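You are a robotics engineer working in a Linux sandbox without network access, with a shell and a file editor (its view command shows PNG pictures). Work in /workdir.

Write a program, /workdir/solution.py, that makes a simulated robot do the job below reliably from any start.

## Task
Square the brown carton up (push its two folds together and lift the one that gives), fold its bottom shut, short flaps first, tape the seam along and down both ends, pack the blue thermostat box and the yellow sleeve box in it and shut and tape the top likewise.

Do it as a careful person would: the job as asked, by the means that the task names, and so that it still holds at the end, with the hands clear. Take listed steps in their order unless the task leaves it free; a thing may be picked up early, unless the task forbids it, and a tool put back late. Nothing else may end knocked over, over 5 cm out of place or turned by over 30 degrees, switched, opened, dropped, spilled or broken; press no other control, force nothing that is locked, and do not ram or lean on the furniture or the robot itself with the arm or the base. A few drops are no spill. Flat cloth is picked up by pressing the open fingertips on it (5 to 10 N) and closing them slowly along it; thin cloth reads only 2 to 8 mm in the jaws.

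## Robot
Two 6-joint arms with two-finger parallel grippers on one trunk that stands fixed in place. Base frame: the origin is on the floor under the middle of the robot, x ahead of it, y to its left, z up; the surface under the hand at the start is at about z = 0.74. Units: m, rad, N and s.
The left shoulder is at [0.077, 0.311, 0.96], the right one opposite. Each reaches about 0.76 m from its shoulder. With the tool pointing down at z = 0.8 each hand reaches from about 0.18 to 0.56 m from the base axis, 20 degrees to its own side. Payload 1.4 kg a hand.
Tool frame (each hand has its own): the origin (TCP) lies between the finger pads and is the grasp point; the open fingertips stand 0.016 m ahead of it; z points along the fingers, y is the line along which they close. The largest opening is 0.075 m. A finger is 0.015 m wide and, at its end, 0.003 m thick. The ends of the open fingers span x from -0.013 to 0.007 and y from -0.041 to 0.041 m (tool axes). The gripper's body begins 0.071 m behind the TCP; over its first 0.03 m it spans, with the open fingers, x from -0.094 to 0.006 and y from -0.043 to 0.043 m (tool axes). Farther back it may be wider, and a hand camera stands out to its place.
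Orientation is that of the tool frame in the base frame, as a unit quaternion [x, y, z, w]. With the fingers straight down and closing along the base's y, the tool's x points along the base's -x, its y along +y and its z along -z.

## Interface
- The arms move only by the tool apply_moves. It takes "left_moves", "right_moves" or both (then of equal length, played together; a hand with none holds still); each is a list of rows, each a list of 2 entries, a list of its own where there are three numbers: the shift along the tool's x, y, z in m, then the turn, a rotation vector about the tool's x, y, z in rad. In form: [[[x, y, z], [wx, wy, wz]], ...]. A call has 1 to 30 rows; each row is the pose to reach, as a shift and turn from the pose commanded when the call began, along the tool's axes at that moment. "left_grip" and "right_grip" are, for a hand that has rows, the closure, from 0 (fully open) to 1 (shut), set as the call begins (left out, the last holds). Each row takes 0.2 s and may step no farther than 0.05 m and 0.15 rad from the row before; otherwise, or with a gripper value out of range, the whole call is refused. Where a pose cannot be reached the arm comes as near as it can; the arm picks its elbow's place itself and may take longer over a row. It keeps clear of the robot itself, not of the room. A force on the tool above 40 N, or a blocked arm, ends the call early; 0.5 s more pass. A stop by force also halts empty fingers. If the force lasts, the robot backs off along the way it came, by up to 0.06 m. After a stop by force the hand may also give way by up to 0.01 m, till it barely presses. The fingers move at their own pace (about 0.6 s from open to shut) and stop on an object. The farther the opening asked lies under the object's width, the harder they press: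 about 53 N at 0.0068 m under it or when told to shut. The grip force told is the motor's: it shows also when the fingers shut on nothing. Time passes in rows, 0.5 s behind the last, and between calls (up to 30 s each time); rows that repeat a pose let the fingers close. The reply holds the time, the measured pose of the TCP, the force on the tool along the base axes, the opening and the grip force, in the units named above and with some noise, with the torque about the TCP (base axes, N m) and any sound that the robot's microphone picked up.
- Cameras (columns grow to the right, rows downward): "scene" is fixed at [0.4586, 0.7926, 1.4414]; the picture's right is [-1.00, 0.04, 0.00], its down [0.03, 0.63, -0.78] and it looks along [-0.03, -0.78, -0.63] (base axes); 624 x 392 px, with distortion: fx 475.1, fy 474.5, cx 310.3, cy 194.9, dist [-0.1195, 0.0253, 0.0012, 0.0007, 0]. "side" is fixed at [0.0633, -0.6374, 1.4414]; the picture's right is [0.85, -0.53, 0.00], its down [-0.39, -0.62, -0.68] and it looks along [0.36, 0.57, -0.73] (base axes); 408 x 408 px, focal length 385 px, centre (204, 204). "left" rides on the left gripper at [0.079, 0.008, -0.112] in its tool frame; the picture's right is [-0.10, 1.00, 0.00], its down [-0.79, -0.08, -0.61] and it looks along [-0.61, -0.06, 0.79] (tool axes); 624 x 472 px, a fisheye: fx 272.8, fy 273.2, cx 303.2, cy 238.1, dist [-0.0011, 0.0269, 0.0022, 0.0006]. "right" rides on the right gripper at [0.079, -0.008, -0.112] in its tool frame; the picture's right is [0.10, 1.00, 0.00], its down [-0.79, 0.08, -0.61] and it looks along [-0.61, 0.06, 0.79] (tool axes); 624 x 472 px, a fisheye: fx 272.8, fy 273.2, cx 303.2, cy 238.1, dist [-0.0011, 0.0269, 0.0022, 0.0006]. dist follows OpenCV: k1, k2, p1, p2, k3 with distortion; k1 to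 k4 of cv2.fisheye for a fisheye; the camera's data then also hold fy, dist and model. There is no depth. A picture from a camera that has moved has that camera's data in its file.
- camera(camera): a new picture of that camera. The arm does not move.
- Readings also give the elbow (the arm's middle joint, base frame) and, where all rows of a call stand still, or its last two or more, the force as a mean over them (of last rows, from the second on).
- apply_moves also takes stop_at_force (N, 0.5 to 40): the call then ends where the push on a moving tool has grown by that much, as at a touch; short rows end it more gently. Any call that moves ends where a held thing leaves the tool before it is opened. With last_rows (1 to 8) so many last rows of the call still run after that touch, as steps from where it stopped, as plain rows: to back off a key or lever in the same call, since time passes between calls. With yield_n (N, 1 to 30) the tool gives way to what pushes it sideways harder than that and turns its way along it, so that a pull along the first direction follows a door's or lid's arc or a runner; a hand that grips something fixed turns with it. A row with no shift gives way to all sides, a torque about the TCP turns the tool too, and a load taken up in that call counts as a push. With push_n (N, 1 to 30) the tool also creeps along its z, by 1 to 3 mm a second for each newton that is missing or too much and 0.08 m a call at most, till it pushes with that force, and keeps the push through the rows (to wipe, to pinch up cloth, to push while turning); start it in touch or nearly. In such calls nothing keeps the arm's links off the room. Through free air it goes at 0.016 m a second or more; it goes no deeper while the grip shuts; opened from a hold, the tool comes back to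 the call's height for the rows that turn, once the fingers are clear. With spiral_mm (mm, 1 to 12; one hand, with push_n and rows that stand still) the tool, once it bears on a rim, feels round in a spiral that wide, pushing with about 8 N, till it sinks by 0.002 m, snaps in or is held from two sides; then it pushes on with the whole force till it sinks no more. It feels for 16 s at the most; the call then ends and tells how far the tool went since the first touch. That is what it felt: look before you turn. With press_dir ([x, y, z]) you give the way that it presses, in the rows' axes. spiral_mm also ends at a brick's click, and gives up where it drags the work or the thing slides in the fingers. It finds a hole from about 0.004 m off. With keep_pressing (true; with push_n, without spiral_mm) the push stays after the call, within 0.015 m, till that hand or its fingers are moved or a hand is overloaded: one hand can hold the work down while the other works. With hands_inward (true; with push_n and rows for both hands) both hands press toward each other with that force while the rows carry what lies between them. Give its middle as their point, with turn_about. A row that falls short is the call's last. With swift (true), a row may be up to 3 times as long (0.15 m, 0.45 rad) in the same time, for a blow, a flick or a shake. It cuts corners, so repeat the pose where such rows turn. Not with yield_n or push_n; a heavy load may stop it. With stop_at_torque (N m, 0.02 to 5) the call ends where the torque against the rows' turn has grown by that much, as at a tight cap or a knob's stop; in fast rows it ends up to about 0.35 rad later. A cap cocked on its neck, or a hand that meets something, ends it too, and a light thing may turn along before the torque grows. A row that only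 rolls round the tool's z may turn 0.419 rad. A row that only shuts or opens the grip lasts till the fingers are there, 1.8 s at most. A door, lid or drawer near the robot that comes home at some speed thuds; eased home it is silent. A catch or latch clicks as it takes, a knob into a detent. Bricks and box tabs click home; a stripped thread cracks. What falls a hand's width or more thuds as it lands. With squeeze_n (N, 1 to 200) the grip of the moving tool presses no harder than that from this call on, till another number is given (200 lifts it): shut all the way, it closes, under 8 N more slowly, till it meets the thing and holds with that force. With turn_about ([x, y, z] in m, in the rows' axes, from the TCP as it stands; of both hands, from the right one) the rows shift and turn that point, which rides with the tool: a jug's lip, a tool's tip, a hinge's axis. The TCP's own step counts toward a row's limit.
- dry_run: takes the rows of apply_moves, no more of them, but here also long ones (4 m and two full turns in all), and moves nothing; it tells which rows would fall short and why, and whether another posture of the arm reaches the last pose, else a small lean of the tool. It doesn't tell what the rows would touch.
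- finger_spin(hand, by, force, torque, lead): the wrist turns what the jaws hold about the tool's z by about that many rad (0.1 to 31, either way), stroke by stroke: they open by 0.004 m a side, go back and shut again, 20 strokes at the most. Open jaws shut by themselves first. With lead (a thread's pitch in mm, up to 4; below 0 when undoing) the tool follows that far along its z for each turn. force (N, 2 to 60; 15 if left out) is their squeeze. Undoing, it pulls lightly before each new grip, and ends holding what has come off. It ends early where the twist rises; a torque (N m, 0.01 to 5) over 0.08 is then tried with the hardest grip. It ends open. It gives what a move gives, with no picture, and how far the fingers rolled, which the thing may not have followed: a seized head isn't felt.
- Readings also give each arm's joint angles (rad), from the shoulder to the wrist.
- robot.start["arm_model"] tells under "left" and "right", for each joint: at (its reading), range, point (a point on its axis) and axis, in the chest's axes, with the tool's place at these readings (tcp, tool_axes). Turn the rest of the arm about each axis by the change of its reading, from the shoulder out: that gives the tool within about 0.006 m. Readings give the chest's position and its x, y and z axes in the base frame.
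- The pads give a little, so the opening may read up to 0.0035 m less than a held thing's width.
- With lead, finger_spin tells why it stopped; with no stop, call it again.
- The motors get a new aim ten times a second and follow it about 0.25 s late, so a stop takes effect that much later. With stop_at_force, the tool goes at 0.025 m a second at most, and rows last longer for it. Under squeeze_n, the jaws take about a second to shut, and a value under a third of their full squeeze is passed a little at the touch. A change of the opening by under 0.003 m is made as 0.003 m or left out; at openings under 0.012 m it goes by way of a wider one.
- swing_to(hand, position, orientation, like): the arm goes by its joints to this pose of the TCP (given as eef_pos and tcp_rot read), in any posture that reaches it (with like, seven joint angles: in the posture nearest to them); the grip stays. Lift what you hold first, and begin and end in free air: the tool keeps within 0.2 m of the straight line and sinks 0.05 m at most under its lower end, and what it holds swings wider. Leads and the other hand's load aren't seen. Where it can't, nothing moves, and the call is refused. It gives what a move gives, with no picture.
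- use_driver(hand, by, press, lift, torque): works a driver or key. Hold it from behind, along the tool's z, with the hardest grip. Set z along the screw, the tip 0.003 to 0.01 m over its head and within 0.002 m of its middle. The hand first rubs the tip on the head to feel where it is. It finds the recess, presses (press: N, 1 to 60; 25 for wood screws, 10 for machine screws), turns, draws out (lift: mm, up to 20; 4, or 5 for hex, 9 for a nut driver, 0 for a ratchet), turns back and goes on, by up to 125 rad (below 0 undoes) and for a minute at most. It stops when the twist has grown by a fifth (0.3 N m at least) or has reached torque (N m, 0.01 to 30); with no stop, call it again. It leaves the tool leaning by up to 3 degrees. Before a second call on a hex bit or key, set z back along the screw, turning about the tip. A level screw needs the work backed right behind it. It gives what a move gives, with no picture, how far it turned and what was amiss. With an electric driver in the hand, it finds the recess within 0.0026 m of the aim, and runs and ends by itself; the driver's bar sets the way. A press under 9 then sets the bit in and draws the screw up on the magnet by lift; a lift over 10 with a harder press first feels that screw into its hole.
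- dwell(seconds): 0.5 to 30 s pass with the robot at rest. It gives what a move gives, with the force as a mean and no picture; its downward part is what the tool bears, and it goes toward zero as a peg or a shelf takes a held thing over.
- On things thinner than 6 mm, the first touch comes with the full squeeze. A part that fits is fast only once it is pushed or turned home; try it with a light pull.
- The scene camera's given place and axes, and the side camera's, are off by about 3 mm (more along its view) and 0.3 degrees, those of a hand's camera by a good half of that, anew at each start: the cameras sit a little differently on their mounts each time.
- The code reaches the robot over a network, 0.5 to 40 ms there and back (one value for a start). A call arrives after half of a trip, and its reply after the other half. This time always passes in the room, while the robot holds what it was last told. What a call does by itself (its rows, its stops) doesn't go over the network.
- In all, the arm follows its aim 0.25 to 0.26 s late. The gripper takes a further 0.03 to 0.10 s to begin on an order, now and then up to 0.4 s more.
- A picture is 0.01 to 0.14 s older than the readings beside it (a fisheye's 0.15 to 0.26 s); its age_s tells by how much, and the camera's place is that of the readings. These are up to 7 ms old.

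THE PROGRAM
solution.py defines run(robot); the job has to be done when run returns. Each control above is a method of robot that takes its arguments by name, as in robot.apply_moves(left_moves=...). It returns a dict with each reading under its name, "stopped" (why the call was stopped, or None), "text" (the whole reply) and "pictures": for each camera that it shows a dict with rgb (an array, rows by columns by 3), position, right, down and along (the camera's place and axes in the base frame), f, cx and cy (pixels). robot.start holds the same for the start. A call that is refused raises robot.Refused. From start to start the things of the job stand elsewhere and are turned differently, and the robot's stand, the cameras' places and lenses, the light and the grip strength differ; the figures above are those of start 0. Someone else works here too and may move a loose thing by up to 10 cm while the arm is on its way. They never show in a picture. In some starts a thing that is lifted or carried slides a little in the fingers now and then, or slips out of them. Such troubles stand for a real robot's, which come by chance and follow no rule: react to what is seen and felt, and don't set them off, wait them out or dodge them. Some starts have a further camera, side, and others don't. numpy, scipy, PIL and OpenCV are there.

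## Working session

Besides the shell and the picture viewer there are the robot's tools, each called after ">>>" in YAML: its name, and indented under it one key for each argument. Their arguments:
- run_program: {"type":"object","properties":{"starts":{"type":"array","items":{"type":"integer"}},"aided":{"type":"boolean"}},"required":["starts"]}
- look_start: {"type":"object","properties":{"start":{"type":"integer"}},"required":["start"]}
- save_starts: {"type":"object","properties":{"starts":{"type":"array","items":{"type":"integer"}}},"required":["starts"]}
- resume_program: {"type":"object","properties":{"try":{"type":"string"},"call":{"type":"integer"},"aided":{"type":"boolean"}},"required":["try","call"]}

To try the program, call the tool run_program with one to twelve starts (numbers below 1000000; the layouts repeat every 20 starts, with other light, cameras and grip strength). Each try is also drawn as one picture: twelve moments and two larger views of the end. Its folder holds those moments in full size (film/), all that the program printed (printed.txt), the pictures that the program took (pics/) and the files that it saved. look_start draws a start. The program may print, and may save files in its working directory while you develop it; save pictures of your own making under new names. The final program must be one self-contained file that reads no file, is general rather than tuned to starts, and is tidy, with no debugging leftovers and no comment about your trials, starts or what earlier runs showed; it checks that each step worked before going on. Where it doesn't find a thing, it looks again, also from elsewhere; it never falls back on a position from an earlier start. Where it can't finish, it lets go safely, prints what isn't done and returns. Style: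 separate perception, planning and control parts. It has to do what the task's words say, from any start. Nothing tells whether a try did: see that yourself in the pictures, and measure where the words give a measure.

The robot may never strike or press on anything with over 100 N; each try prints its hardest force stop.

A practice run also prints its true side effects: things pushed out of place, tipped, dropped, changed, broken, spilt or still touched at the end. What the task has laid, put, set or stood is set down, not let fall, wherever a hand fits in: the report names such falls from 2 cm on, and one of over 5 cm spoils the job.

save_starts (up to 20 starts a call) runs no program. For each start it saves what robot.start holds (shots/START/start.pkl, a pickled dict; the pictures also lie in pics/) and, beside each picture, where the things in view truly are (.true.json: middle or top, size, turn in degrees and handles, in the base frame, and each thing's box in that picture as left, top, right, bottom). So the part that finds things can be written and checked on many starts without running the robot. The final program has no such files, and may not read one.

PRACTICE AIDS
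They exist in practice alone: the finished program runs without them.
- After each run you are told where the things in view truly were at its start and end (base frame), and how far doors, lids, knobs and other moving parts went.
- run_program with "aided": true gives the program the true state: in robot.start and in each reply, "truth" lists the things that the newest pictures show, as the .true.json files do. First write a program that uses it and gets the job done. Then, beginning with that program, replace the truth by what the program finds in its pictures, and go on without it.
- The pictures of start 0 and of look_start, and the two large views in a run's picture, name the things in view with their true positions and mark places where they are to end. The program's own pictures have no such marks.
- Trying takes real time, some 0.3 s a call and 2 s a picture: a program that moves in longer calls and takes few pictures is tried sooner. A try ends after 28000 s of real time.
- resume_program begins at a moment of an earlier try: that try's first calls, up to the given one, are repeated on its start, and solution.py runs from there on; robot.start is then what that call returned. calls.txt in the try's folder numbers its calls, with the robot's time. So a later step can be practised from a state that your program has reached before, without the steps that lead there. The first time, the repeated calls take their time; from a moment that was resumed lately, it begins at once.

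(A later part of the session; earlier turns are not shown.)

>>> run_program:
  starts: [6016,6009,6013,6011,6001,6005,6024,6027]
  aided: true

```text
start 6016: the program ran to its end; ended at 989 s after 563 calls; force stops 0; side effects: none; picture: runs/130_start6016/film.png
truly, at the start (base frame, m): brown carton middle [0.423, -0.257, 0.742], turned -121.0 degrees; blue thermostat box middle [0.394, -0.022, 0.76], turned 124.0 degrees; brown carton inside top [0.385, -0.233, 0.818], turned -121.0 degrees; yellow sleeve box middle [0.606, 0.042, 0.76], turned -168.0 degrees; brown carton back bottom flap middle [0.27, -0.339, 0.751], turned to 0.0 degrees (shut 90.0, open 0.0); brown carton right bottom flap middle [0.257, -0.366, 0.744], turned to -0.0 degrees (shut 90.0, open 0.0); brown carton back wall middle [0.346, -0.385, 0.751], turned to 178.0 degrees (shut 90.0, open 0.0); brown carton front bottom flap middle [0.347, -0.21, 0.742], turned to 0.0 degrees (shut 90.0, open 0.0); brown carton left bottom flap middle [0.366, -0.187, 0.748], turned to 0.0 degrees (shut 90.0, open 0.0); brown carton right wall middle [0.33, -0.411, 0.744], turned to 2.0 degrees (shut 90.0, open 0.0); brown carton left wall middle [0.439, -0.231, 0.748], turned to 2.0 degrees (shut 90.0, open 0.0); brown carton back top flap middle [0.421, -0.431, 0.751], turned to 0.0 degrees (shut 90.0, open 0.0); brown carton right top flap middle [0.402, -0.455, 0.744], turned to -0.0 degrees (shut 90.0, open 0.0); brown carton front top flap middle [0.499, -0.303, 0.742], turned to 0.0 degrees (shut 90.0, open 0.0); brown carton left top flap middle [0.512, -0.275, 0.748], turned to 0.0 degrees (shut 90.0, open 0.0)
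truly, at the end (base frame, m): brown carton middle [0.467, -0.057, 0.792], turned -61.0 degrees; brown carton right top flap middle [0.434, -0.155, 0.839], turned to 90.0 degrees (shut 90.0, open 0.0); red tape gun middle [0.468, -0.696, 0.769], turned -6.0 degrees; brown carton right wall middle [0.453, -0.188, 0.792], turned to 89.6 degrees (shut 90.0, open 0.0); brown carton back wall middle [0.334, -0.133, 0.792], turned to 90.4 degrees (shut 90.0, open 0.0); brown carton back top flap middle [0.367, -0.115, 0.843], turned to 90.2 degrees (shut 90.0, open 0.0); brown carton back bottom flap middle [0.367, -0.115, 0.742], turned to 90.0 degrees (shut 90.0, open 0.0)
truly, parts that move: brown carton back bottom flap turns from 90 (shut) to 0 (open) degrees: 0 at the start, -22.9 to 90.3 on the way, 90 at the end; brown carton right bottom flap turns from 90 (shut) to 0 (open) degrees: -0 at the start, -0 to 99.4 on the way, 89.7 at the end; brown carton back wall turns from 90 (shut) to 0 (open) degrees: 178 at the start, 48.6 to 178 on the way, 90.4 at the end; brown carton front bottom flap turns from 90 (shut) to 0 (open) degrees: 0 at the start, -1.5 to 90.3 on the way, 90 at the end; brown carton left bottom flap turns from 90 (shut) to 0 (open) degrees: 0 at the start, 0 to 104 on the way, 89.7 at the end; brown carton right wall turns from 90 (shut) to 0 (open) degrees: 2 at the start, 2 to 131.4 on the way, 89.6 at the end; brown carton left wall turns from 90 (shut) to 0 (open) degrees: 2 at the start, 2 to 131.4 on the way, 89.6 at the end; brown carton back top flap turns from 90 (shut) to 0 (open) degrees: 0 at the start, 0 to 90.3 on the way, 90.2 at the end
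Trying again: injected slip.
Trying again: injected slip.

start 6009: the program ran to its end; ended at 1057 s after 645 calls; force stops 1, the hardest at 40 N; side effects: none; picture: runs/130_start6009/film.png
truly, at the start (base frame, m): brown carton middle [0.445, -0.155, 0.742], turned -90.0 degrees; blue thermostat box middle [0.429, 0.009, 0.76], turned -180.0 degrees; brown carton inside top [0.4, -0.155, 0.818], turned -90.0 degrees; yellow sleeve box middle [0.477, 0.167, 0.76], turned 83.0 degrees; brown carton left bottom flap middle [0.36, -0.125, 0.748], turned to 0.0 degrees (shut 90.0, open 0.0); brown carton front bottom flap middle [0.356, -0.155, 0.742], turned to 0.0 degrees (shut 90.0, open 0.0); brown carton left wall middle [0.445, -0.125, 0.748], turned to 2.0 degrees (shut 90.0, open 0.0); brown carton back bottom flap middle [0.356, -0.305, 0.751], turned to 0.0 degrees (shut 90.0, open 0.0); brown carton back wall middle [0.445, -0.305, 0.751], turned to 178.0 degrees (shut 90.0, open 0.0); brown carton right bottom flap middle [0.36, -0.335, 0.744], turned to -0.0 degrees (shut 90.0, open 0.0); brown carton left top flap middle [0.53, -0.125, 0.748], turned to 0.0 degrees (shut 90.0, open 0.0); brown carton front top flap middle [0.534, -0.155, 0.742], turned to 0.0 degrees (shut 90.0, open 0.0); brown carton right wall middle [0.445, -0.335, 0.744], turned to 2.0 degrees (shut 90.0, open 0.0); brown carton back top flap middle [0.534, -0.305, 0.751], turned to 0.0 degrees (shut 90.0, open 0.0); brown carton right top flap middle [0.53, -0.335, 0.744], turned to -0.0 degrees (shut 90.0, open 0.0)
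truly, at the end (base frame, m): brown carton middle [0.35, 0.015, 0.866], turned -89.0 degrees; blue thermostat box middle [0.334, 0.204, 0.76], turned -179.0 degrees; yellow sleeve box middle [0.494, 0.203, 0.76], turned 1.0 degrees; red tape gun middle [0.488, -0.625, 0.769], turned 12.0 degrees; brown carton left wall middle [0.424, 0.124, 0.866], turned to 89.7 degrees (shut 90.0, open 0.0); brown carton left bottom flap middle [0.425, 0.086, 0.915], turned to 87.3 degrees (shut 90.0, open 0.0); brown carton right wall middle [0.43, -0.09, 0.866], turned to 89.7 degrees (shut 90.0, open 0.0); brown carton left top flap middle [0.424, 0.123, 0.782], turned to 0.3 degrees (shut 90.0, open 0.0)
truly, parts that move: brown carton left bottom flap turns from 90 (shut) to 0 (open) degrees: 0 at the start, 0 to 101.8 on the way, 87.3 at the end; brown carton front bottom flap turns from 90 (shut) to 0 (open) degrees: 0 at the start, 0 to 90.3 on the way, 52.1 at the end; brown carton left wall turns from 90 (shut) to 0 (open) degrees: 2 at the start, 2 to 132.7 on the way, 89.7 at the end; brown carton back bottom flap turns from 90 (shut) to 0 (open) degrees: 0 at the start, -22 to 90.3 on the way, 51.8 at the end; brown carton back wall turns from 90 (shut) to 0 (open) degrees: 178 at the start, 47.3 to 178 on the way, 90.3 at the end; brown carton right bottom flap turns from 90 (shut) to 0 (open) degrees: -0 at the start, -0 to 97.6 on the way, 87.3 at the end; brown carton left top flap turns from 90 (shut) to 0 (open) degrees: 0 at the start, 0 to 0.4 on the way, 0.3 at the end; brown carton front top flap turns from 90 (shut) to 0 (open) degrees: 0 at the start, -0.8 to 5.5 on the way, 1.1 at the end
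Trying again: injected slip.
Trying again: the tape gun is not to be seen.
Trying again: a move stopped: stopped in row 17 (right hand): the force on the tool passed its limit at 40 N (the readings are from after the stop); the commanded pose is now the measured one.
Trying again: the arms have no room to reach the tape gun.
Trying again: the tape gun does not stay in its place.
Trying again: the tape gun has slid in the fingers.
Trying again: the tape gun has slid in the fingers.
failed in tape_seam Trouble('the tape gun has slid in the fingers')

start 6013: the program ran to its end; ended at 496 s after 322 calls; force stops 0; side effects: none; picture: runs/130_start6013/film.png
truly, at the start (base frame, m): brown carton middle [0.288, -0.223, 0.742], turned -65.0 degrees; blue thermostat box middle [0.458, -0.011, 0.76], turned -38.0 degrees; brown carton inside top [0.248, -0.242, 0.818], turned -65.0 degrees; yellow sleeve box middle [0.304, 0.138, 0.76], turned -156.0 degrees; brown carton left wall middle [0.275, -0.195, 0.748], turned to 2.0 degrees (shut 90.0, open 0.0); brown carton left bottom flap middle [0.199, -0.232, 0.748], turned to 0.0 degrees (shut 90.0, open 0.0); brown carton front bottom flap middle [0.208, -0.261, 0.742], turned to 0.0 degrees (shut 90.0, open 0.0); brown carton back wall middle [0.353, -0.358, 0.751], turned to 178.0 degrees (shut 90.0, open 0.0); brown carton left top flap middle [0.352, -0.159, 0.748], turned to 0.0 degrees (shut 90.0, open 0.0); brown carton front top flap middle [0.369, -0.184, 0.742], turned to 0.0 degrees (shut 90.0, open 0.0); brown carton back bottom flap middle [0.273, -0.396, 0.751], turned to 0.0 degrees (shut 90.0, open 0.0); brown carton back top flap middle [0.433, -0.32, 0.751], turned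 to 0.0 degrees (shut 90.0, open 0.0); leaflet middle [0.685, -0.221, 0.873], turned -91.0 degrees; red tape gun middle [0.463, -0.631, 0.769], turned 15.0 degrees
truly, at the end (base frame, m): brown carton middle [0.335, -0.149, 0.866], turned -52.0 degrees; blue thermostat box middle [0.498, 0.204, 0.76], turned 0.0 degrees; brown carton inside top [0.396, -0.102, 0.911], turned -52.0 degrees; yellow sleeve box middle [0.339, 0.204, 0.76], turned -179.0 degrees; brown carton front bottom flap middle [0.359, -0.131, 0.941], turned to 52.0 degrees (shut 90.0, open 0.0); brown carton right bottom flap middle [0.439, -0.157, 0.915], turned to 87.3 degrees (shut 90.0, open 0.0); brown carton right wall middle [0.462, -0.187, 0.866], turned to 89.6 degrees (shut 90.0, open 0.0); red tape gun middle [0.593, -0.464, 0.792], turned 91.0 degrees; brown carton front top flap middle [0.336, -0.149, 0.778], turned to 0.9 degrees (shut 90.0, open 0.0); brown carton right top flap middle [0.461, -0.186, 0.782], turned to 1.3 degrees (shut 90.0, open 0.0); brown carton back bottom flap middle [0.434, -0.074, 0.941], turned to 51.8 degrees (shut 90.0, open 0.0); brown carton left bottom flap middle [0.354, -0.048, 0.915], turned to 87.3 degrees (shut 90.0, open 0.0)
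truly, parts that move: brown carton left wall turns from 90 (shut) to 0 (open) degrees: 2 at the start, 2 to 132.6 on the way, 89.6 at the end; brown carton left bottom flap turns from 90 (shut) to 0 (open) degrees: 0 at the start, 0 to 103.6 on the way, 87.3 at the end; brown carton front bottom flap turns from 90 (shut) to 0 (open) degrees: 0 at the start, -1.5 to 90.1 on the way, 52 at the end; brown carton back wall turns from 90 (shut) to 0 (open) degrees: 178 at the start, 47.4 to 178 on the way, 90.4 at the end; brown carton left top flap turns from 90 (shut) to 0 (open) degrees: 0 at the start, 0 to 0.5 on the way, 0.2 at the end; brown carton front top flap turns from 90 (shut) to 0 (open) degrees: 0 at the start, -0.1 to 3.7 on the way, 0.9 at the end; brown carton back bottom flap turns from 90 (shut) to 0 (open) degrees: 0 at the start, -20.7 to 90.1 on the way, 51.8 at the end; brown carton back top flap turns from 90 (shut) to 0 (open) degrees: 0 at the start, 0 to 5.4 on the way, 2.1 at the end
Trying again: injected slip.
Trying again: the arms have no room to tip the tape gun.
Trying again: the arms have no room to tip the tape gun.
Trying again: the arms have no room to tip the tape gun.
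Trying again: the arms have no room to tip the tape gun.
Trying again: the arms have no room to tip the tape gun.
Trying again: the arms have no room to tip the tape gun.
failed in tape_seam Trouble('the arms have no room to tip the tape gun')

start 6011: the program ran to its end; ended at 927 s after 516 calls; force stops 0; side effects: none; picture: runs/130_start6011/film.png
truly, at the start (base frame, m): brown carton middle [0.465, -0.143, 0.742], turned -101.0 degrees; blue thermostat box middle [0.558, 0.046, 0.76], turned -148.0 degrees; brown carton inside top [0.422, -0.134, 0.818], turned -101.0 degrees; yellow sleeve box middle [0.498, 0.218, 0.76], turned 41.0 degrees; red tape gun middle [0.434, -0.591, 0.769], turned 10.0 degrees; brown carton right bottom flap middle [0.348, -0.303, 0.744], turned to -0.0 degrees (shut 90.0, open 0.0); brown carton right wall middle [0.431, -0.32, 0.744], turned to 2.0 degrees (shut 90.0, open 0.0); brown carton back bottom flap middle [0.35, -0.273, 0.751], turned to 0.0 degrees (shut 90.0, open 0.0); brown carton back wall middle [0.437, -0.29, 0.751], turned to 178.0 degrees (shut 90.0, open 0.0); brown carton back top flap middle [0.524, -0.307, 0.751], turned to 0.0 degrees (shut 90.0, open 0.0)
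truly, at the end (base frame, m): brown carton middle [0.463, -0.06, 0.792], turned -59.0 degrees; red tape gun middle [0.434, -0.594, 0.769], turned 12.0 degrees; brown carton right top flap middle [0.432, -0.159, 0.838], turned to 92.3 degrees (shut 90.0, open 0.0); brown carton right wall middle [0.451, -0.191, 0.792], turned to 89.6 degrees (shut 90.0, open 0.0); brown carton back top flap middle [0.364, -0.119, 0.843], turned to 90.6 degrees (shut 90.0, open 0.0); brown carton back wall middle [0.331, -0.139, 0.792], turned to 90.4 degrees (shut 90.0, open 0.0); brown carton back bottom flap middle [0.364, -0.119, 0.742], turned to 90.0 degrees (shut 90.0, open 0.0); brown carton front top flap middle [0.43, -0.079, 0.843], turned to 90.5 degrees (shut 90.0, open 0.0)
truly, parts that move: brown carton right bottom flap turns from 90 (shut) to 0 (open) degrees: -0 at the start, -0 to 99.4 on the way, 89.7 at the end; brown carton right wall turns from 90 (shut) to 0 (open) degrees: 2 at the start, 2 to 132.4 on the way, 89.6 at the end; brown carton back bottom flap turns from 90 (shut) to 0 (open) degrees: 0 at the start, -24.8 to 90.3 on the way, 90 at the end; brown carton back wall turns from 90 (shut) to 0 (open) degrees: 178 at the start, 47.6 to 178 on the way, 90.4 at the end; brown carton back top flap turns from 90 (shut) to 0 (open) degrees: 0 at the start, 0 to 90.6 on the way, 90.6 at the end; brown carton front bottom flap turns from 90 (shut) to 0 (open) degrees: 0 at the start, 0 to 90.3 on the way, 90 at the end; brown carton left wall turns from 90 (shut) to 0 (open) degrees: 2 at the start, 2 to 132.4 on the way, 89.6 at the end; brown carton front top flap turns from 90 (shut) to 0 (open) degrees: 0 at the start, -0.4 to 90.5 on the way, 90.5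 at the end
Trying again: injected slip.
Trying again: injected slip.

start 6001: the program ran to its end; ended at 1178 s after 691 calls; force stops 0; side effects: tape gun is still touched; picture: runs/130_start6001/film.png
truly, at the start (base frame, m): brown carton middle [0.388, -0.181, 0.742], turned -112.0 degrees; blue thermostat box middle [0.28, 0.009, 0.76], turned 9.0 degrees; brown carton inside top [0.347, -0.165, 0.818], turned -112.0 degrees; yellow sleeve box middle [0.542, 0.053, 0.76], turned -23.0 degrees; brown carton back wall middle [0.333, -0.32, 0.751], turned to 178.0 degrees (shut 90.0, open 0.0); brown carton back top flap middle [0.415, -0.353, 0.751], turned to 0.0 degrees (shut 90.0, open 0.0); brown carton back bottom flap middle [0.25, -0.288, 0.751], turned to 0.0 degrees (shut 90.0, open 0.0); brown carton left wall middle [0.399, -0.153, 0.748], turned to 2.0 degrees (shut 90.0, open 0.0); brown carton front top flap middle [0.471, -0.214, 0.742], turned to 0.0 degrees (shut 90.0, open 0.0); brown carton front bottom flap middle [0.306, -0.148, 0.742], turned to 0.0 degrees (shut 90.0, open 0.0); brown carton left top flap middle [0.478, -0.184, 0.748], turned to 0.0 degrees (shut 90.0, open 0.0); brown carton left bottom flap middle [0.32, -0.122, 0.748], turned to 0.0 degrees (shut 90.0, open 0.0); leaflet middle [0.713, -0.307, 0.873], turned -95.0 degrees; red tape gun middle [0.436, -0.62, 0.769], turned -1.0 degrees
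truly, at the end (base frame, m): brown carton middle [0.348, -0.176, 0.866], turned -47.0 degrees; blue thermostat box middle [0.334, 0.207, 0.76], turned 1.0 degrees; brown carton inside top [0.405, -0.123, 0.911], turned -47.0 degrees; yellow sleeve box middle [0.493, 0.204, 0.76], turned 0.0 degrees; red tape gun middle [0.214, 0.172, 0.822], turned 114.0 degrees; brown carton front bottom flap middle [0.376, -0.15, 0.917], turned to 90.3 degrees (shut 90.0, open 0.0); brown carton right bottom flap middle [0.452, -0.174, 0.913], turned to 90.0 degrees (shut 90.0, open 0.0); brown carton right wall middle [0.478, -0.202, 0.866], turned to 89.6 degrees (shut 90.0, open 0.0); brown carton front top flap middle [0.349, -0.175, 0.778], turned to 0.4 degrees (shut 90.0, open 0.0); brown carton right top flap middle [0.477, -0.202, 0.782], turned to 0.6 degrees (shut 90.0, open 0.0); brown carton back bottom flap middle [0.433, -0.097, 0.917], turned to 90.3 degrees (shut 90.0, open 0.0); brown carton left bottom flap middle [0.358, -0.073, 0.913], turned to 90.0 degrees (shut 90.0, open 0.0); brown carton left wall middle [0.332, -0.045, 0.866], turned to 89.6 degrees (shut 90.0, open 0.0)
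truly, parts that move: brown carton back wall turns from 90 (shut) to 0 (open) degrees: 178 at the start, 48.8 to 178 on the way, 90.4 at the end; brown carton back top flap turns from 90 (shut) to 0 (open) degrees: 0 at the start, -0.3 to 6.4 on the way, 1.4 at the end; brown carton back bottom flap turns from 90 (shut) to 0 (open) degrees: 0 at the start, -22.1 to 90.3 on the way, 90.3 at the end; brown carton left wall turns from 90 (shut) to 0 (open) degrees: 2 at the start, 2 to 131.2 on the way, 89.6 at the end; brown carton front top flap turns from 90 (shut) to 0 (open) degrees: 0 at the start, -0.4 to 3.9 on the way, 0.4 at the end; brown carton front bottom flap turns from 90 (shut) to 0 (open) degrees: 0 at the start, -1.5 to 90.4 on the way, 90.3 at the end; brown carton left top flap turns from 90 (shut) to 0 (open) degrees: 0 at the start, 0 to 0.1 on the way, -0 at the end; brown carton left bottom flap turns from 90 (shut) to 0 (open) degrees: 0 at the start, 0 to 101.3 on the way, 90 at the end
Trying again: injected slip.
Trying again: the tape gun is not to be seen.
Trying again: the tape gun is not to be seen.
Trying again: the tape gun is not to be seen.
Trying again: the tape gun is not to be seen.
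Trying again: the tape gun is not to be seen.
Trying again: the tape gun is not to be seen.
failed in tape_seam Trouble('the tape gun is not to be seen')

start 6005: the program ran to its end; ended at 952 s after 533 calls; force stops 0; side effects: none; picture: runs/130_start6005/film.png
truly, at the start (base frame, m): brown carton middle [0.305, -0.254, 0.742], turned -86.0 degrees; blue thermostat box middle [0.45, -0.064, 0.76], turned 109.0 degrees; brown carton inside top [0.261, -0.257, 0.818], turned -86.0 degrees; yellow sleeve box middle [0.444, 0.124, 0.76], turned 3.0 degrees; brown carton left wall middle [0.303, -0.224, 0.748], turned to 2.0 degrees (shut 90.0, open 0.0); brown carton front top flap middle [0.394, -0.247, 0.742], turned to 0.0 degrees (shut 90.0, open 0.0); brown carton left top flap middle [0.388, -0.217, 0.748], turned to 0.0 degrees (shut 90.0, open 0.0); brown carton back wall middle [0.316, -0.403, 0.751], turned to 178.0 degrees (shut 90.0, open 0.0); brown carton back top flap middle [0.405, -0.397, 0.751], turned to 0.0 degrees (shut 90.0, open 0.0); brown carton left bottom flap middle [0.218, -0.23, 0.748], turned to 0.0 degrees (shut 90.0, open 0.0); brown carton front bottom flap middle [0.217, -0.26, 0.742], turned to 0.0 degrees (shut 90.0, open 0.0); brown carton back bottom flap middle [0.228, -0.41, 0.751], turned to 0.0 degrees (shut 90.0, open 0.0); leaflet middle [0.653, -0.277, 0.873], turned -96.0 degrees; red tape gun middle [0.374, -0.629, 0.769], turned 21.0 degrees
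truly, at the end (base frame, m): brown carton middle [0.446, -0.058, 0.792], turned -55.0 degrees; red tape gun middle [0.368, -0.631, 0.769], turned 20.0 degrees; brown carton right top flap middle [0.423, -0.159, 0.839], turned to 90.0 degrees (shut 90.0, open 0.0); brown carton back wall middle [0.321, -0.147, 0.792], turned to 90.4 degrees (shut 90.0, open 0.0); brown carton back top flap middle [0.352, -0.125, 0.843], turned to 90.3 degrees (shut 90.0, open 0.0); brown carton right wall middle [0.445, -0.19, 0.792], turned to 89.6 degrees (shut 90.0, open 0.0); brown carton back bottom flap middle [0.352, -0.125, 0.742], turned to 90.0 degrees (shut 90.0, open 0.0); brown carton front top flap middle [0.415, -0.08, 0.843], turned to 90.3 degrees (shut 90.0, open 0.0)
truly, parts that move: brown carton left wall turns from 90 (shut) to 0 (open) degrees: 2 at the start, 2 to 131.3 on the way, 89.6 at the end; brown carton front top flap turns from 90 (shut) to 0 (open) degrees: 0 at the start, -25.8 to 90.3 on the way, 90.3 at the end; brown carton left top flap turns from 90 (shut) to 0 (open) degrees: 0 at the start, 0 to 98 on the way, 90 at the end; brown carton back wall turns from 90 (shut) to 0 (open) degrees: 178 at the start, 48.7 to 178 on the way, 90.4 at the end; brown carton back top flap turns from 90 (shut) to 0 (open) degrees: 0 at the start, -0.1 to 90.3 on the way, 90.3 at the end; brown carton left bottom flap turns from 90 (shut) to 0 (open) degrees: 0 at the start, 0 to 101.5 on the way, 89.7 at the end; brown carton front bottom flap turns from 90 (shut) to 0 (open) degrees: 0 at the start, -1.5 to 90.3 on the way, 90 at the end; brown carton back bottom flap turns from 90 (shut) to 0 (open) degrees: 0 at the start, -21.4 to 90.3 on the way,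 90 at the end
Trying again: injected slip.
Trying again: injected slip.
Trying again: the tape gun is not between the fingers.

start 6024: the program ran to its end; ended at 1046 s after 629 calls; force stops 0; side effects: none; picture: runs/130_start6024/film.png
truly, at the start (base frame, m): brown carton middle [0.314, -0.172, 0.742], turned -84.0 degrees; blue thermostat box middle [0.305, 0.028, 0.76], turned -161.0 degrees; brown carton inside top [0.27, -0.177, 0.818], turned -84.0 degrees; yellow sleeve box middle [0.371, 0.174, 0.76], turned 172.0 degrees; brown carton back wall middle [0.33, -0.321, 0.751], turned to 178.0 degrees (shut 90.0, open 0.0); brown carton back top flap middle [0.418, -0.312, 0.751], turned to 0.0 degrees (shut 90.0, open 0.0); brown carton back bottom flap middle [0.241, -0.33, 0.751], turned to 0.0 degrees (shut 90.0, open 0.0); brown carton front top flap middle [0.403, -0.163, 0.742], turned to 0.0 degrees (shut 90.0, open 0.0); brown carton left wall middle [0.311, -0.142, 0.748], turned to 2.0 degrees (shut 90.0, open 0.0); brown carton left top flap middle [0.396, -0.133, 0.748], turned to 0.0 degrees (shut 90.0, open 0.0); brown carton front bottom flap middle [0.226, -0.181, 0.742], turned to 0.0 degrees (shut 90.0, open 0.0); brown carton left bottom flap middle [0.227, -0.151, 0.748], turned to 0.0 degrees (shut 90.0, open 0.0); leaflet middle [0.586, -0.114, 0.873], turned -89.0 degrees; red tape gun middle [0.371, -0.587, 0.769], turned -12.0 degrees
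truly, at the end (base frame, m): brown carton middle [0.421, -0.034, 0.792], turned -57.0 degrees; red tape gun middle [0.369, -0.591, 0.769], turned -11.0 degrees; brown carton right top flap middle [0.394, -0.134, 0.839], turned to 89.7 degrees (shut 90.0, open 0.0); brown carton right wall middle [0.415, -0.166, 0.792], turned to 89.1 degrees (shut 90.0, open 0.0); brown carton back top flap middle [0.325, -0.098, 0.843], turned to 89.9 degrees (shut 90.0, open 0.0); brown carton back wall middle [0.293, -0.119, 0.792], turned to 90.9 degrees (shut 90.0, open 0.0)
truly, parts that move: brown carton back wall turns from 90 (shut) to 0 (open) degrees: 178 at the start, 48.8 to 178 on the way, 90.9 at the end; brown carton back top flap turns from 90 (shut) to 0 (open) degrees: 0 at the start, -0.8 to 90 on the way, 89.9 at the end; brown carton back bottom flap turns from 90 (shut) to 0 (open) degrees: 0 at the start, -43.9 to 90.3 on the way, 90 at the end; brown carton front top flap turns from 90 (shut) to 0 (open) degrees: 0 at the start, -21.6 to 89.6 on the way, 89.6 at the end; brown carton left wall turns from 90 (shut) to 0 (open) degrees: 2 at the start, 2 to 131.2 on the way, 89.1 at the end; brown carton left top flap turns from 90 (shut) to 0 (open) degrees: 0 at the start, 0 to 97.1 on the way, 89.7 at the end; brown carton front bottom flap turns from 90 (shut) to 0 (open) degrees: 0 at the start, -1.5 to 90.3 on the way, 90 at the end; brown carton left bottom flap turns from 90 (shut) to 0 (open) degrees: 0 at the start, 0 to 98.2 on the way, 89.7 at the end
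Trying again: injected slip.
Trying again: a move stopped: stopped in row 6 (right hand): the held thing left the tool; the commanded pose is now the measured one.
Trying again: a move stopped: stopped in row 7 (left hand): the held thing left the tool; the commanded pose is now the measured one.
Trying again: injected slip.

start 6027: the program ran to its end; ended at 1356 s after 787 calls; force stops 1, the hardest at 40 N; side effects: none; picture: runs/130_start6027/film.png
truly, at the start (base frame, m): brown carton middle [0.381, -0.248, 0.742], turned -60.0 degrees; blue thermostat box middle [0.63, -0.067, 0.76], turned -34.0 degrees; brown carton inside top [0.342, -0.271, 0.818], turned -60.0 degrees; yellow sleeve box middle [0.441, -0.027, 0.76], turned 6.0 degrees; brown carton front bottom flap middle [0.304, -0.293, 0.742], turned to 0.0 degrees (shut 90.0, open 0.0); brown carton left bottom flap middle [0.292, -0.265, 0.748], turned to 0.0 degrees (shut 90.0, open 0.0); brown carton back bottom flap middle [0.379, -0.423, 0.751], turned to 0.0 degrees (shut 90.0, open 0.0); brown carton left wall middle [0.365, -0.222, 0.748], turned to 2.0 degrees (shut 90.0, open 0.0); brown carton back wall middle [0.456, -0.378, 0.751], turned to 178.0 degrees (shut 90.0, open 0.0); brown carton left top flap middle [0.439, -0.18, 0.748], turned to 0.0 degrees (shut 90.0, open 0.0); brown carton front top flap middle [0.457, -0.204, 0.742], turned to 0.0 degrees (shut 90.0, open 0.0); brown carton back top flap middle [0.533, -0.334, 0.751], turned to 0.0 degrees (shut 90.0, open 0.0)
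truly, at the end (base frame, m): brown carton middle [0.447, -0.059, 0.792], turned -54.0 degrees; brown carton right top flap middle [0.424, -0.16, 0.839], turned to 90.0 degrees (shut 90.0, open 0.0); brown carton back wall middle [0.323, -0.149, 0.792], turned to 90.6 degrees (shut 90.0, open 0.0); brown carton back top flap middle [0.354, -0.127, 0.843], turned to 90.3 degrees (shut 90.0, open 0.0); brown carton right wall middle [0.447, -0.191, 0.792], turned to 89.4 degrees (shut 90.0, open 0.0); red tape gun middle [0.51, -0.669, 0.769], turned 20.0 degrees; brown carton back bottom flap middle [0.354, -0.127, 0.742], turned to 90.0 degrees (shut 90.0, open 0.0); brown carton front top flap middle [0.416, -0.081, 0.843], turned to 90.3 degrees (shut 90.0, open 0.0)
truly, parts that move: brown carton front bottom flap turns from 90 (shut) to 0 (open) degrees: 0 at the start, -1.5 to 90.3 on the way, 90 at the end; brown carton left bottom flap turns from 90 (shut) to 0 (open) degrees: 0 at the start, 0 to 104.9 on the way, 89.7 at the end; brown carton back bottom flap turns from 90 (shut) to 0 (open) degrees: 0 at the start, -24 to 90.3 on the way, 90 at the end; brown carton left wall turns from 90 (shut) to 0 (open) degrees: 2 at the start, 2 to 133.5 on the way, 89.4 at the end; brown carton back wall turns from 90 (shut) to 0 (open) degrees: 178 at the start, 46.5 to 178 on the way, 90.6 at the end; brown carton left top flap turns from 90 (shut) to 0 (open) degrees: 0 at the start, 0 to 98.1 on the way, 90 at the end; brown carton front top flap turns from 90 (shut) to 0 (open) degrees: 0 at the start, -23.7 to 90.3 on the way, 90.3 at the end; brown carton back top flap turns from 90 (shut) to 0 (open) degrees: 0 at the start, -0.7 to 90.3 on the way, 90.3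 at the end
Trying again: injected slip.
Trying again: the tape does not stick all along.
Trying again: injected slip.
```

```bash
cd /workdir; for s in 6009; do echo == $s; n=$(grep -n INJECT runs/130_start$s/log.txt | tail -1 | cut -d: -f1); tail -n +$n runs/130_start$s/log.txt | grep "INJECT\|!!\|tape g\|TEXT" | grep -v "^choose" | head -48 | sed 's/ handle.*//' | cut -c1-165; done
```

```text
== 6009
!! INJECT gun right [ 0.53  -0.306  1.089]
   TEXT ['heard: thud']
!! retry injected slip
# [242] fit39 tape g q=0.36 ri17/39 sc6/8 si0/17 x=0.549 y=-0.283 yaw=166 sd4.0 err [ -7.  33. -48.] yaw 42.8 tilt 90
# [248] fit40 tape g q=0.49 ri13/18 le6/8 ri19/34 sc2/22 si0/0 x=0.518 y=-0.270 yaw=302 sd2.7 err [-38.  46. -48.] yaw -1.0 tilt 90
# [254] fit41 tape g q=0.50 ri13/19 le6/8 ri19/34 le0/0 ri11/20 sc2/22 si0/0 x=0.520 y=-0.269 yaw=301 sd2.2 err [-36.  47. -48.] yaw -1.6 tilt 90
!! overlook [(0.67, -0.25, 26, array([ 0.  , -0.03,  0.  ,  0.72,  0.4 , -0.03])), (0.65, -0.47, 126, array([-0.88,  0.99, -0.37, -0.08, -0.16,  1.  ])), (0.65, -0.4
# [271] fit42 tape g q=0.24 le0/44 ri23/67 sc11/31 si0/0 x=0.717 y=-0.300 yaw=-25 sd4.6 err [161.  16. -48.] yaw 32.1 tilt 90
# [278] fit43 tape g q=0.26 le0/3 ri0/7 le0/4 ri0/0 sc12/32 si0/0 x=0.622 y=-0.449 yaw=115 sd19.8 err [ 23. -65. -20.] yaw -6.7 tilt 90
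# [285] fit44 tape g q=0.27 le0/4 ri0/10 le0/5 ri0/1 le0/2 ri0/0 sc16/33 si0/4 x=0.622 y=-0.451 yaw=117 sd19.6 err [ 23. -67. -20.] yaw -5.3 tilt 90
!! retry the tape gun is not to be seen
# [291] fit45 tape g q=0.84 ri33/40 sc0/0 si4/4 x=0.596 y=-0.386 yaw=122 sd3.0 err [ -3.  -2. -20.] yaw 0.5 tilt 90
# [293] fit46 tape g q=0.85 sc0/0 ri33/39 x=0.596 y=-0.386 yaw=122 sd3.1 err [ -3.  -2. -20.] yaw 0.4 tilt 90
# [296] fit47 tape g q=0.97 sc22/22 ri39/41 x=0.597 y=-0.384 yaw=123 sd2.9 err [ -2.  -0. -20.] yaw 0.9 tilt 90
# [299] fit48 tape g q=0.91 sc32/34 ri21/24 x=0.643 y=-0.360 yaw=103 sd3.2 err [ -4.  -1. -20.] yaw 0.3 tilt 90
# [302] fit49 tape g q=0.97 sc32/34 ri26/26 x=0.643 y=-0.360 yaw=103 sd2.8 err [ -4.  -1. -20.] yaw -0.1 tilt 90
# [305] fit50 tape g q=0.97 sc32/34 ri31/31 x=0.691 y=-0.352 yaw=85 sd2.7 err [ -3.  -1. -20.] yaw 0.5 tilt 90
# [308] fit51 tape g q=0.94 sc31/34 ri29/30 x=0.690 y=-0.349 yaw=86 sd3.0 err [ -4.   2. -20.] yaw 1.1 tilt 90
# [311] fit52 tape g q=0.56 sc13/22 ri19/35 x=0.729 y=-0.352 yaw=78 sd3.0 err [ -8.   1. -24.] yaw -1.1 tilt 59
# [314] fit53 tape g q=0.57 sc12/17 ri12/25 x=0.732 y=-0.349 yaw=79 sd2.8 err [ -5.   4. -24.] yaw -0.1 tilt 59
   TEXT ['stopped in row 17 (right hand): the force on the tool passed its limit at 40 N (the readings are from after the stop); the commanded pose is now the measur
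!! retry a move stopped: stopped in row 17 (right hand): the force on the tool passed its limit at 40 N (the readings are from after the stop); the commanded pose is
# [320] fit54 tape g q=0.70 sc8/9 ri8/14 x=0.736 y=-0.332 yaw=80 sd3.8 err [-14.  12. -20.] yaw -3.1 tilt 90
# [323] fit55 tape g q=0.59 sc4/5 ri9/17 x=0.749 y=-0.329 yaw=76 sd3.1 err [ -2.  15. -20.] yaw -7.2 tilt 90
# [327] fit56 tape g q=0.70 sc8/8 ri11/19 x=0.752 y=-0.354 yaw=73 sd3.0 err [ -9.  -9. -24.] yaw -6.0 tilt 78
# [331] fit57 tape g q=0.71 sc4/5 ri11/16 x=0.753 y=-0.338 yaw=75 sd3.0 err [-12.   8. -24.] yaw -2.0 tilt 74
# [337] fit58 tape g q=0.75 sc10/10 ri8/14 x=0.741 y=-0.355 yaw=76 sd3.6 err [-20.  -8. -20.] yaw -4.6 tilt 90
# [341] fit59 tape g q=0.73 sc5/6 ri11/16 x=0.755 y=-0.339 yaw=73 sd2.9 err [ -7.   8. -20.] yaw -6.8 tilt 90
# [345] fit60 tape g q=0.75 sc8/9 ri10/15 x=0.759 y=-0.359 yaw=71 sd3.1 err [-11. -11. -23.] yaw -5.8 tilt 81
# [349] fit61 tape g q=0.79 sc4/5 ri11/14 x=0.762 y=-0.342 yaw=73 sd3.0 err [-11.   7. -24.] yaw -2.3 tilt 77
# [353] fit62 tape g q=0.84 sc6/7 ri10/12 x=0.765 y=-0.358 yaw=70 sd3.2 err [ -9.  -9. -24.] yaw -4.9 tilt 77
!! retry the arms have no room to reach the tape gun
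# [358] fit63 tape g q=0.65 sc9/10 ri8/16 x=0.753 y=-0.360 yaw=71 sd3.4 err [-10. -13. -20.] yaw -8.6 tilt 90
# [362] fit64 tape g q=0.76 sc4/5 ri12/16 x=0.759 y=-0.340 yaw=73 sd2.9 err [-12.   8. -23.] yaw -2.8 tilt 80
# [366] fit65 tape g q=0.73 sc7/8 ri9/14 x=0.761 y=-0.360 yaw=71 sd3.1 err [-10. -12. -23.] yaw -6.2 tilt 81
# [370] fit66 tape g q=0.75 sc4/5 ri11/15 x=0.755 y=-0.339 yaw=74 sd2.8 err [ -9.   9. -20.] yaw -6.3 tilt 90
# [374] fit67 tape g q=0.78 sc8/9 ri10/14 x=0.760 y=-0.360 yaw=72 sd3.1 err [-10. -12. -23.] yaw -6.6 tilt 83
!! retry the tape gun does not stay in its place
# [378] fit68 tape g q=0.70 sc8/9 ri8/14 x=0.759 y=-0.361 yaw=72 sd3.1 err [-11. -13. -22.] yaw -6.7 tilt 84
# [382] fit69 tape g q=0.84 sc4/5 ri12/14 x=0.762 y=-0.342 yaw=74 sd2.9 err [-12.   7. -23.] yaw -3.8 tilt 79
# [386] fit70 tape g q=0.62 sc7/7 ri6/14 x=0.762 y=-0.355 yaw=71 sd2.9 err [ -6.  -9. -20.] yaw -9.8 tilt 90
# [392] fit71 tape g q=0.33 sc16/16 ri8/56 x=0.665 y=-0.314 yaw=62 sd3.8 err [-42.   5.   2.] yaw -2.5 tilt 176
# [397] fit72 tape g q=0.75 ri43/67 sc16/16 si23/26 x=0.675 y=-0.306 yaw=63 sd2.6 err [-32.  13.   2.] yaw -1.1 tilt 176
# [400] fit73 tape g q=0.69 sc17/18 ri79/121 x=0.680 y=-0.303 yaw=61 sd2.5 err [-27.  16.   2.] yaw -3.4 tilt 176
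# [403] fit74 tape g q=0.56 sc13/13 ri40/81 x=0.673 y=-0.281 yaw=29 sd2.5 err [-17.  28.   2.] yaw -2.2 tilt 176
# [406] fit75 tape g q=0.77 sc6/6 ri53/71 x=0.671 y=-0.283 yaw=30 sd2.5 err [-19.  26.   2.] yaw -0.9 tilt 176
# [411] fit76 tape g q=0.91 ri41/45 x=-0.050 y=0.017 z=0.053 yaw=180 pitch=-20 roll=180 sd1.5 err [-9. 30. 13.] yaw -0.4 tilt 176
# [417] fit77 tape g q=0.75 sc0/0 ri55/73 x=0.420 y=-0.595 yaw=19 sd2.6 err [-11.  30.   2.] yaw -0.6 tilt 176
```

```bash
cd /workdir && for s in 6013 6001; do echo == $s; n=$(grep -n INJECT runs/130_start$s/log.txt | tail -1 | cut -d: -f1); tail -n +$n runs/130_start$s/log.txt | grep "INJECT\|!!\|tape g\|TEXT" | head -$([ $s = 6013 ] && echo 5 || echo 22) | sed 's/ handle.*//' | cut -c1-150; done; echo; grep -B3 -A1 "40 N" runs/130_start6027/log.txt | cut -c1-170 | head -12; grep -n "INJECT\|^tape \|!!" runs/130_start6027/log.txt | cut -c1-150
```

```text
== 6013
!! INJECT gun right [ 0.515 -0.291  1.124]
   TEXT ['heard: thud']
!! retry injected slip
# [250] fit41 tape g q=0.53 ri23/44 sc0/0 si9/16 x=0.588 y=-0.464 yaw=94 sd2.8 err [ -5.   0. -23.] yaw 2.9 tilt 53
# [256] fit42 tape g q=0.49 ri9/36 le7/8 ri13/38 sc0/0 si22/22 x=0.590 y=-0.465 yaw=100 sd2.4 err [ -3.  -1. -23.] yaw 9.0 tilt 53
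== 6001
!! INJECT gun right [ 0.327 -0.011  1.174]
!! retry injected slip
# [273] fit42 tape g q=0.82 ri0/0 sc4/6 si5/5 x=0.262 y=0.045 yaw=109 sd19.6 err [ 53. -86. -58.] yaw 5.8 tilt 90
# [279] fit43 tape g q=0.08 ri0/1 le4/25 ri0/27 sc0/0 si0/0 x=0.241 y=0.101 yaw=-2 sd6.9 err [ 32. -30. -58.] yaw 74.8 tilt 90
# [285] fit44 tape g q=0.11 ri0/3 le7/31 ri0/36 le0/25 ri0/3 sc4/10 si2/7 x=0.304 y=-0.062 yaw=-64 sd8.3 err [  95. -193.  -58.] yaw 13.3 tilt 90
!! overlook [(0.32, -0.1, -55, array([ 0.79,  0.78, -0.79,  0.  ,  0.  , -0.  ])), (0.26, 0.0, 135, array([ 0.69,  0.7 , -0.7 ,  0.  ,  0.  ,  0.  ]))
# [301] fit45 tape g q=0.06 le4/50 ri0/21 sc0/0 si0/0 x=0.199 y=0.034 yaw=65 sd17.8 err [-10. -97. -58.] yaw -37.9 tilt 90
# [307] fit46 tape g q=0.45 le0/0 ri0/0 le13/19 ri0/0 sc0/6 si0/4 x=0.524 y=0.174 yaw=-8 sd10.0 err [315.  43. -58.] yaw 68.9 tilt 90
# [313] fit47 tape g q=0.24 le1/18 ri0/0 le0/1 ri0/0 le0/20 ri0/0 sc18/36 si0/4 x=0.202 y=0.043 yaw=-62 sd17.3 err [ -7. -88. -58.] yaw 14.5 tilt 90
!! retry the tape gun is not to be seen
# [319] fit48 tape g q=0.25 ri0/2 sc4/40 si9/11 x=0.261 y=0.019 yaw=119 sd17.0 err [  52. -112.  -58.] yaw 15.6 tilt 90
# [325] fit49 tape g q=0.00 ri0/12 le0/45 ri0/27 sc0/0 si0/0 x=0.365 y=-0.005 yaw=11 sd20.0 err [ 156. -136.  -58.] yaw 87.8 tilt 90
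# [331] fit50 tape g q=0.13 ri0/9 le6/30 ri0/19 le0/21 ri0/0 sc4/9 si2/4 x=0.244 y=0.149 yaw=111 sd18.8 err [ 35.  18. -58.] yaw 8.4 tilt 90
!! overlook [(0.32, -0.1, -55, array([ 0.79,  0.78, -0.79,  0.  ,  0.  , -0.  ])), (0.26, -0.0, 133, array([ 0.68,  0.7 , -0.69,  0.  ,  0.  ,  0.  ])
# [347] fit51 tape g q=0.04 le2/26 ri0/20 sc0/0 si0/0 x=0.194 y=0.029 yaw=71 sd19.1 err [ -15. -102.  -58.] yaw -32.4 tilt 90
# [353] fit52 tape g q=0.25 le0/0 ri0/0 le1/4 ri0/0 sc0/0 si0/0 x=0.156 y=0.205 yaw=258 sd16.7 err [-53.  74. -58.] yaw -25.0 tilt 90
# [359] fit53 tape g q=0.03 le0/27 ri0/24 le0/28 ri0/34 le0/8 ri0/5 sc2/11 si2/5 x=0.325 y=-0.097 yaw=-52 sd16.9 err [ 119. -232.  -58.] yaw 27.2 tilt
!! retry the tape gun is not to be seen
# [365] fit54 tape g q=0.42 ri0/10 sc4/5 si4/4 x=0.261 y=0.032 yaw=107 sd19.7 err [  55. -103.  -58.] yaw 5.5 tilt 90
# [371] fit55 tape g q=0.33 ri0/1 le0/0 ri1/2 sc0/0 si0/0 x=0.226 y=0.238 yaw=34 sd18.0 err [ 20. 103. -58.] yaw -66.9 tilt 90
# [377] fit56 tape g q=0.04 ri0/19 le0/55 ri0/32 le0/33 ri0/19 sc3/14 si5/17 x=0.335 y=-0.020 yaw=11 sd9.5 err [ 129. -155.  -58.] yaw -90.0 tilt 90
!! overlook [(0.33, -0.1, -54, array([ 0.79,  0.79, -0.79,  0.  ,  0.  ,  0.  ])), (0.26, 0.0, 132, array([ 0.7 ,  0.71, -0.72,  0.  ,  0.  ,  0.  ]))

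@@ lack 2.769
 [120] t=201 l [0.472 0.026 0.748] e[8. 9. 4.] 1.3d F[ 6. 16.  8.] w0.000 r [ 0.384 -0.329  0.833] e[  1. -32. -23.] 11.3d F[ -5. -20.   1.] w0.000
 [121] t=202 l [0.471 0.025 0.749] e[10. 14.  1.] 2.6d F[-0.  4.  2.] w0.000 r [ 0.383 -0.325  0.835] e[  0. -34. -24.] 12.9d F[-1. -4.  0.] w0.000
   TEXT ['stopped in row 4 (right hand): the force on the tool passed its limit at 40 N (the readings are from after the stop); the commanded pose is now the measured one
T [122] half [0.451, -0.09, 0.744] -105.0 1 lw=29 rw=29
272:!! INJECT gun right [ 0.494 -0.224  1.15 ]
276:!! retry injected slip
394:tape [67. 62. 61. 89. 89. 90. 81. 77. 10.  6. 67. 73. 70. 73. 73. 68. 64.]
398:tape [67. 62. 61. 89. 89. 90. 85. 82. 55.  6. 66. 80. 70. 73. 77. 76. 75.]
399:!! retry the tape does not stick all along
406:tape [66. 62. 61. 88. 89. 90. 82. 76. 11.  6. 67. 75. 70. 74. 70. 68. 63.]
410:tape [66. 62. 61. 89. 90. 90. 85. 82. 54.  5. 66. 82. 70. 74. 78. 77. 76.]
473:tape [ 67.  64.  64.  90.  88.  87.  82.  79.  81.  82.  78.  76.  70.  75.  73. -20. -21.]
477:tape [67. 64. 64. 90. 88. 87. 85. 81. 81. 82. 81. 82. 79. 79. 80. 78. 74.]
617:!! INJECT gun right [ 0.481 -0.233  1.075]
621:!! retry injected slip
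645:!! overlook [(0.74, -0.75, -36, array([0.33, 0.34, 0.23, 0.18, 0.36, 0.32])), (0.62, -0.63, 135, array([ 0.35, -0.18,  0.31,  0.13,  0.35,  0.24])
760:tape [ 58.  54.  51.  88.  84.  78.  83.  81.  78.  79.  79.  76.  75.  72. 108. -20. -19.]
764:tape [ 57.  54.  50.  88.  84.  78.  86.  83.  80.  79.  79.  78.  76.  73. 107.  65.  66.]
```

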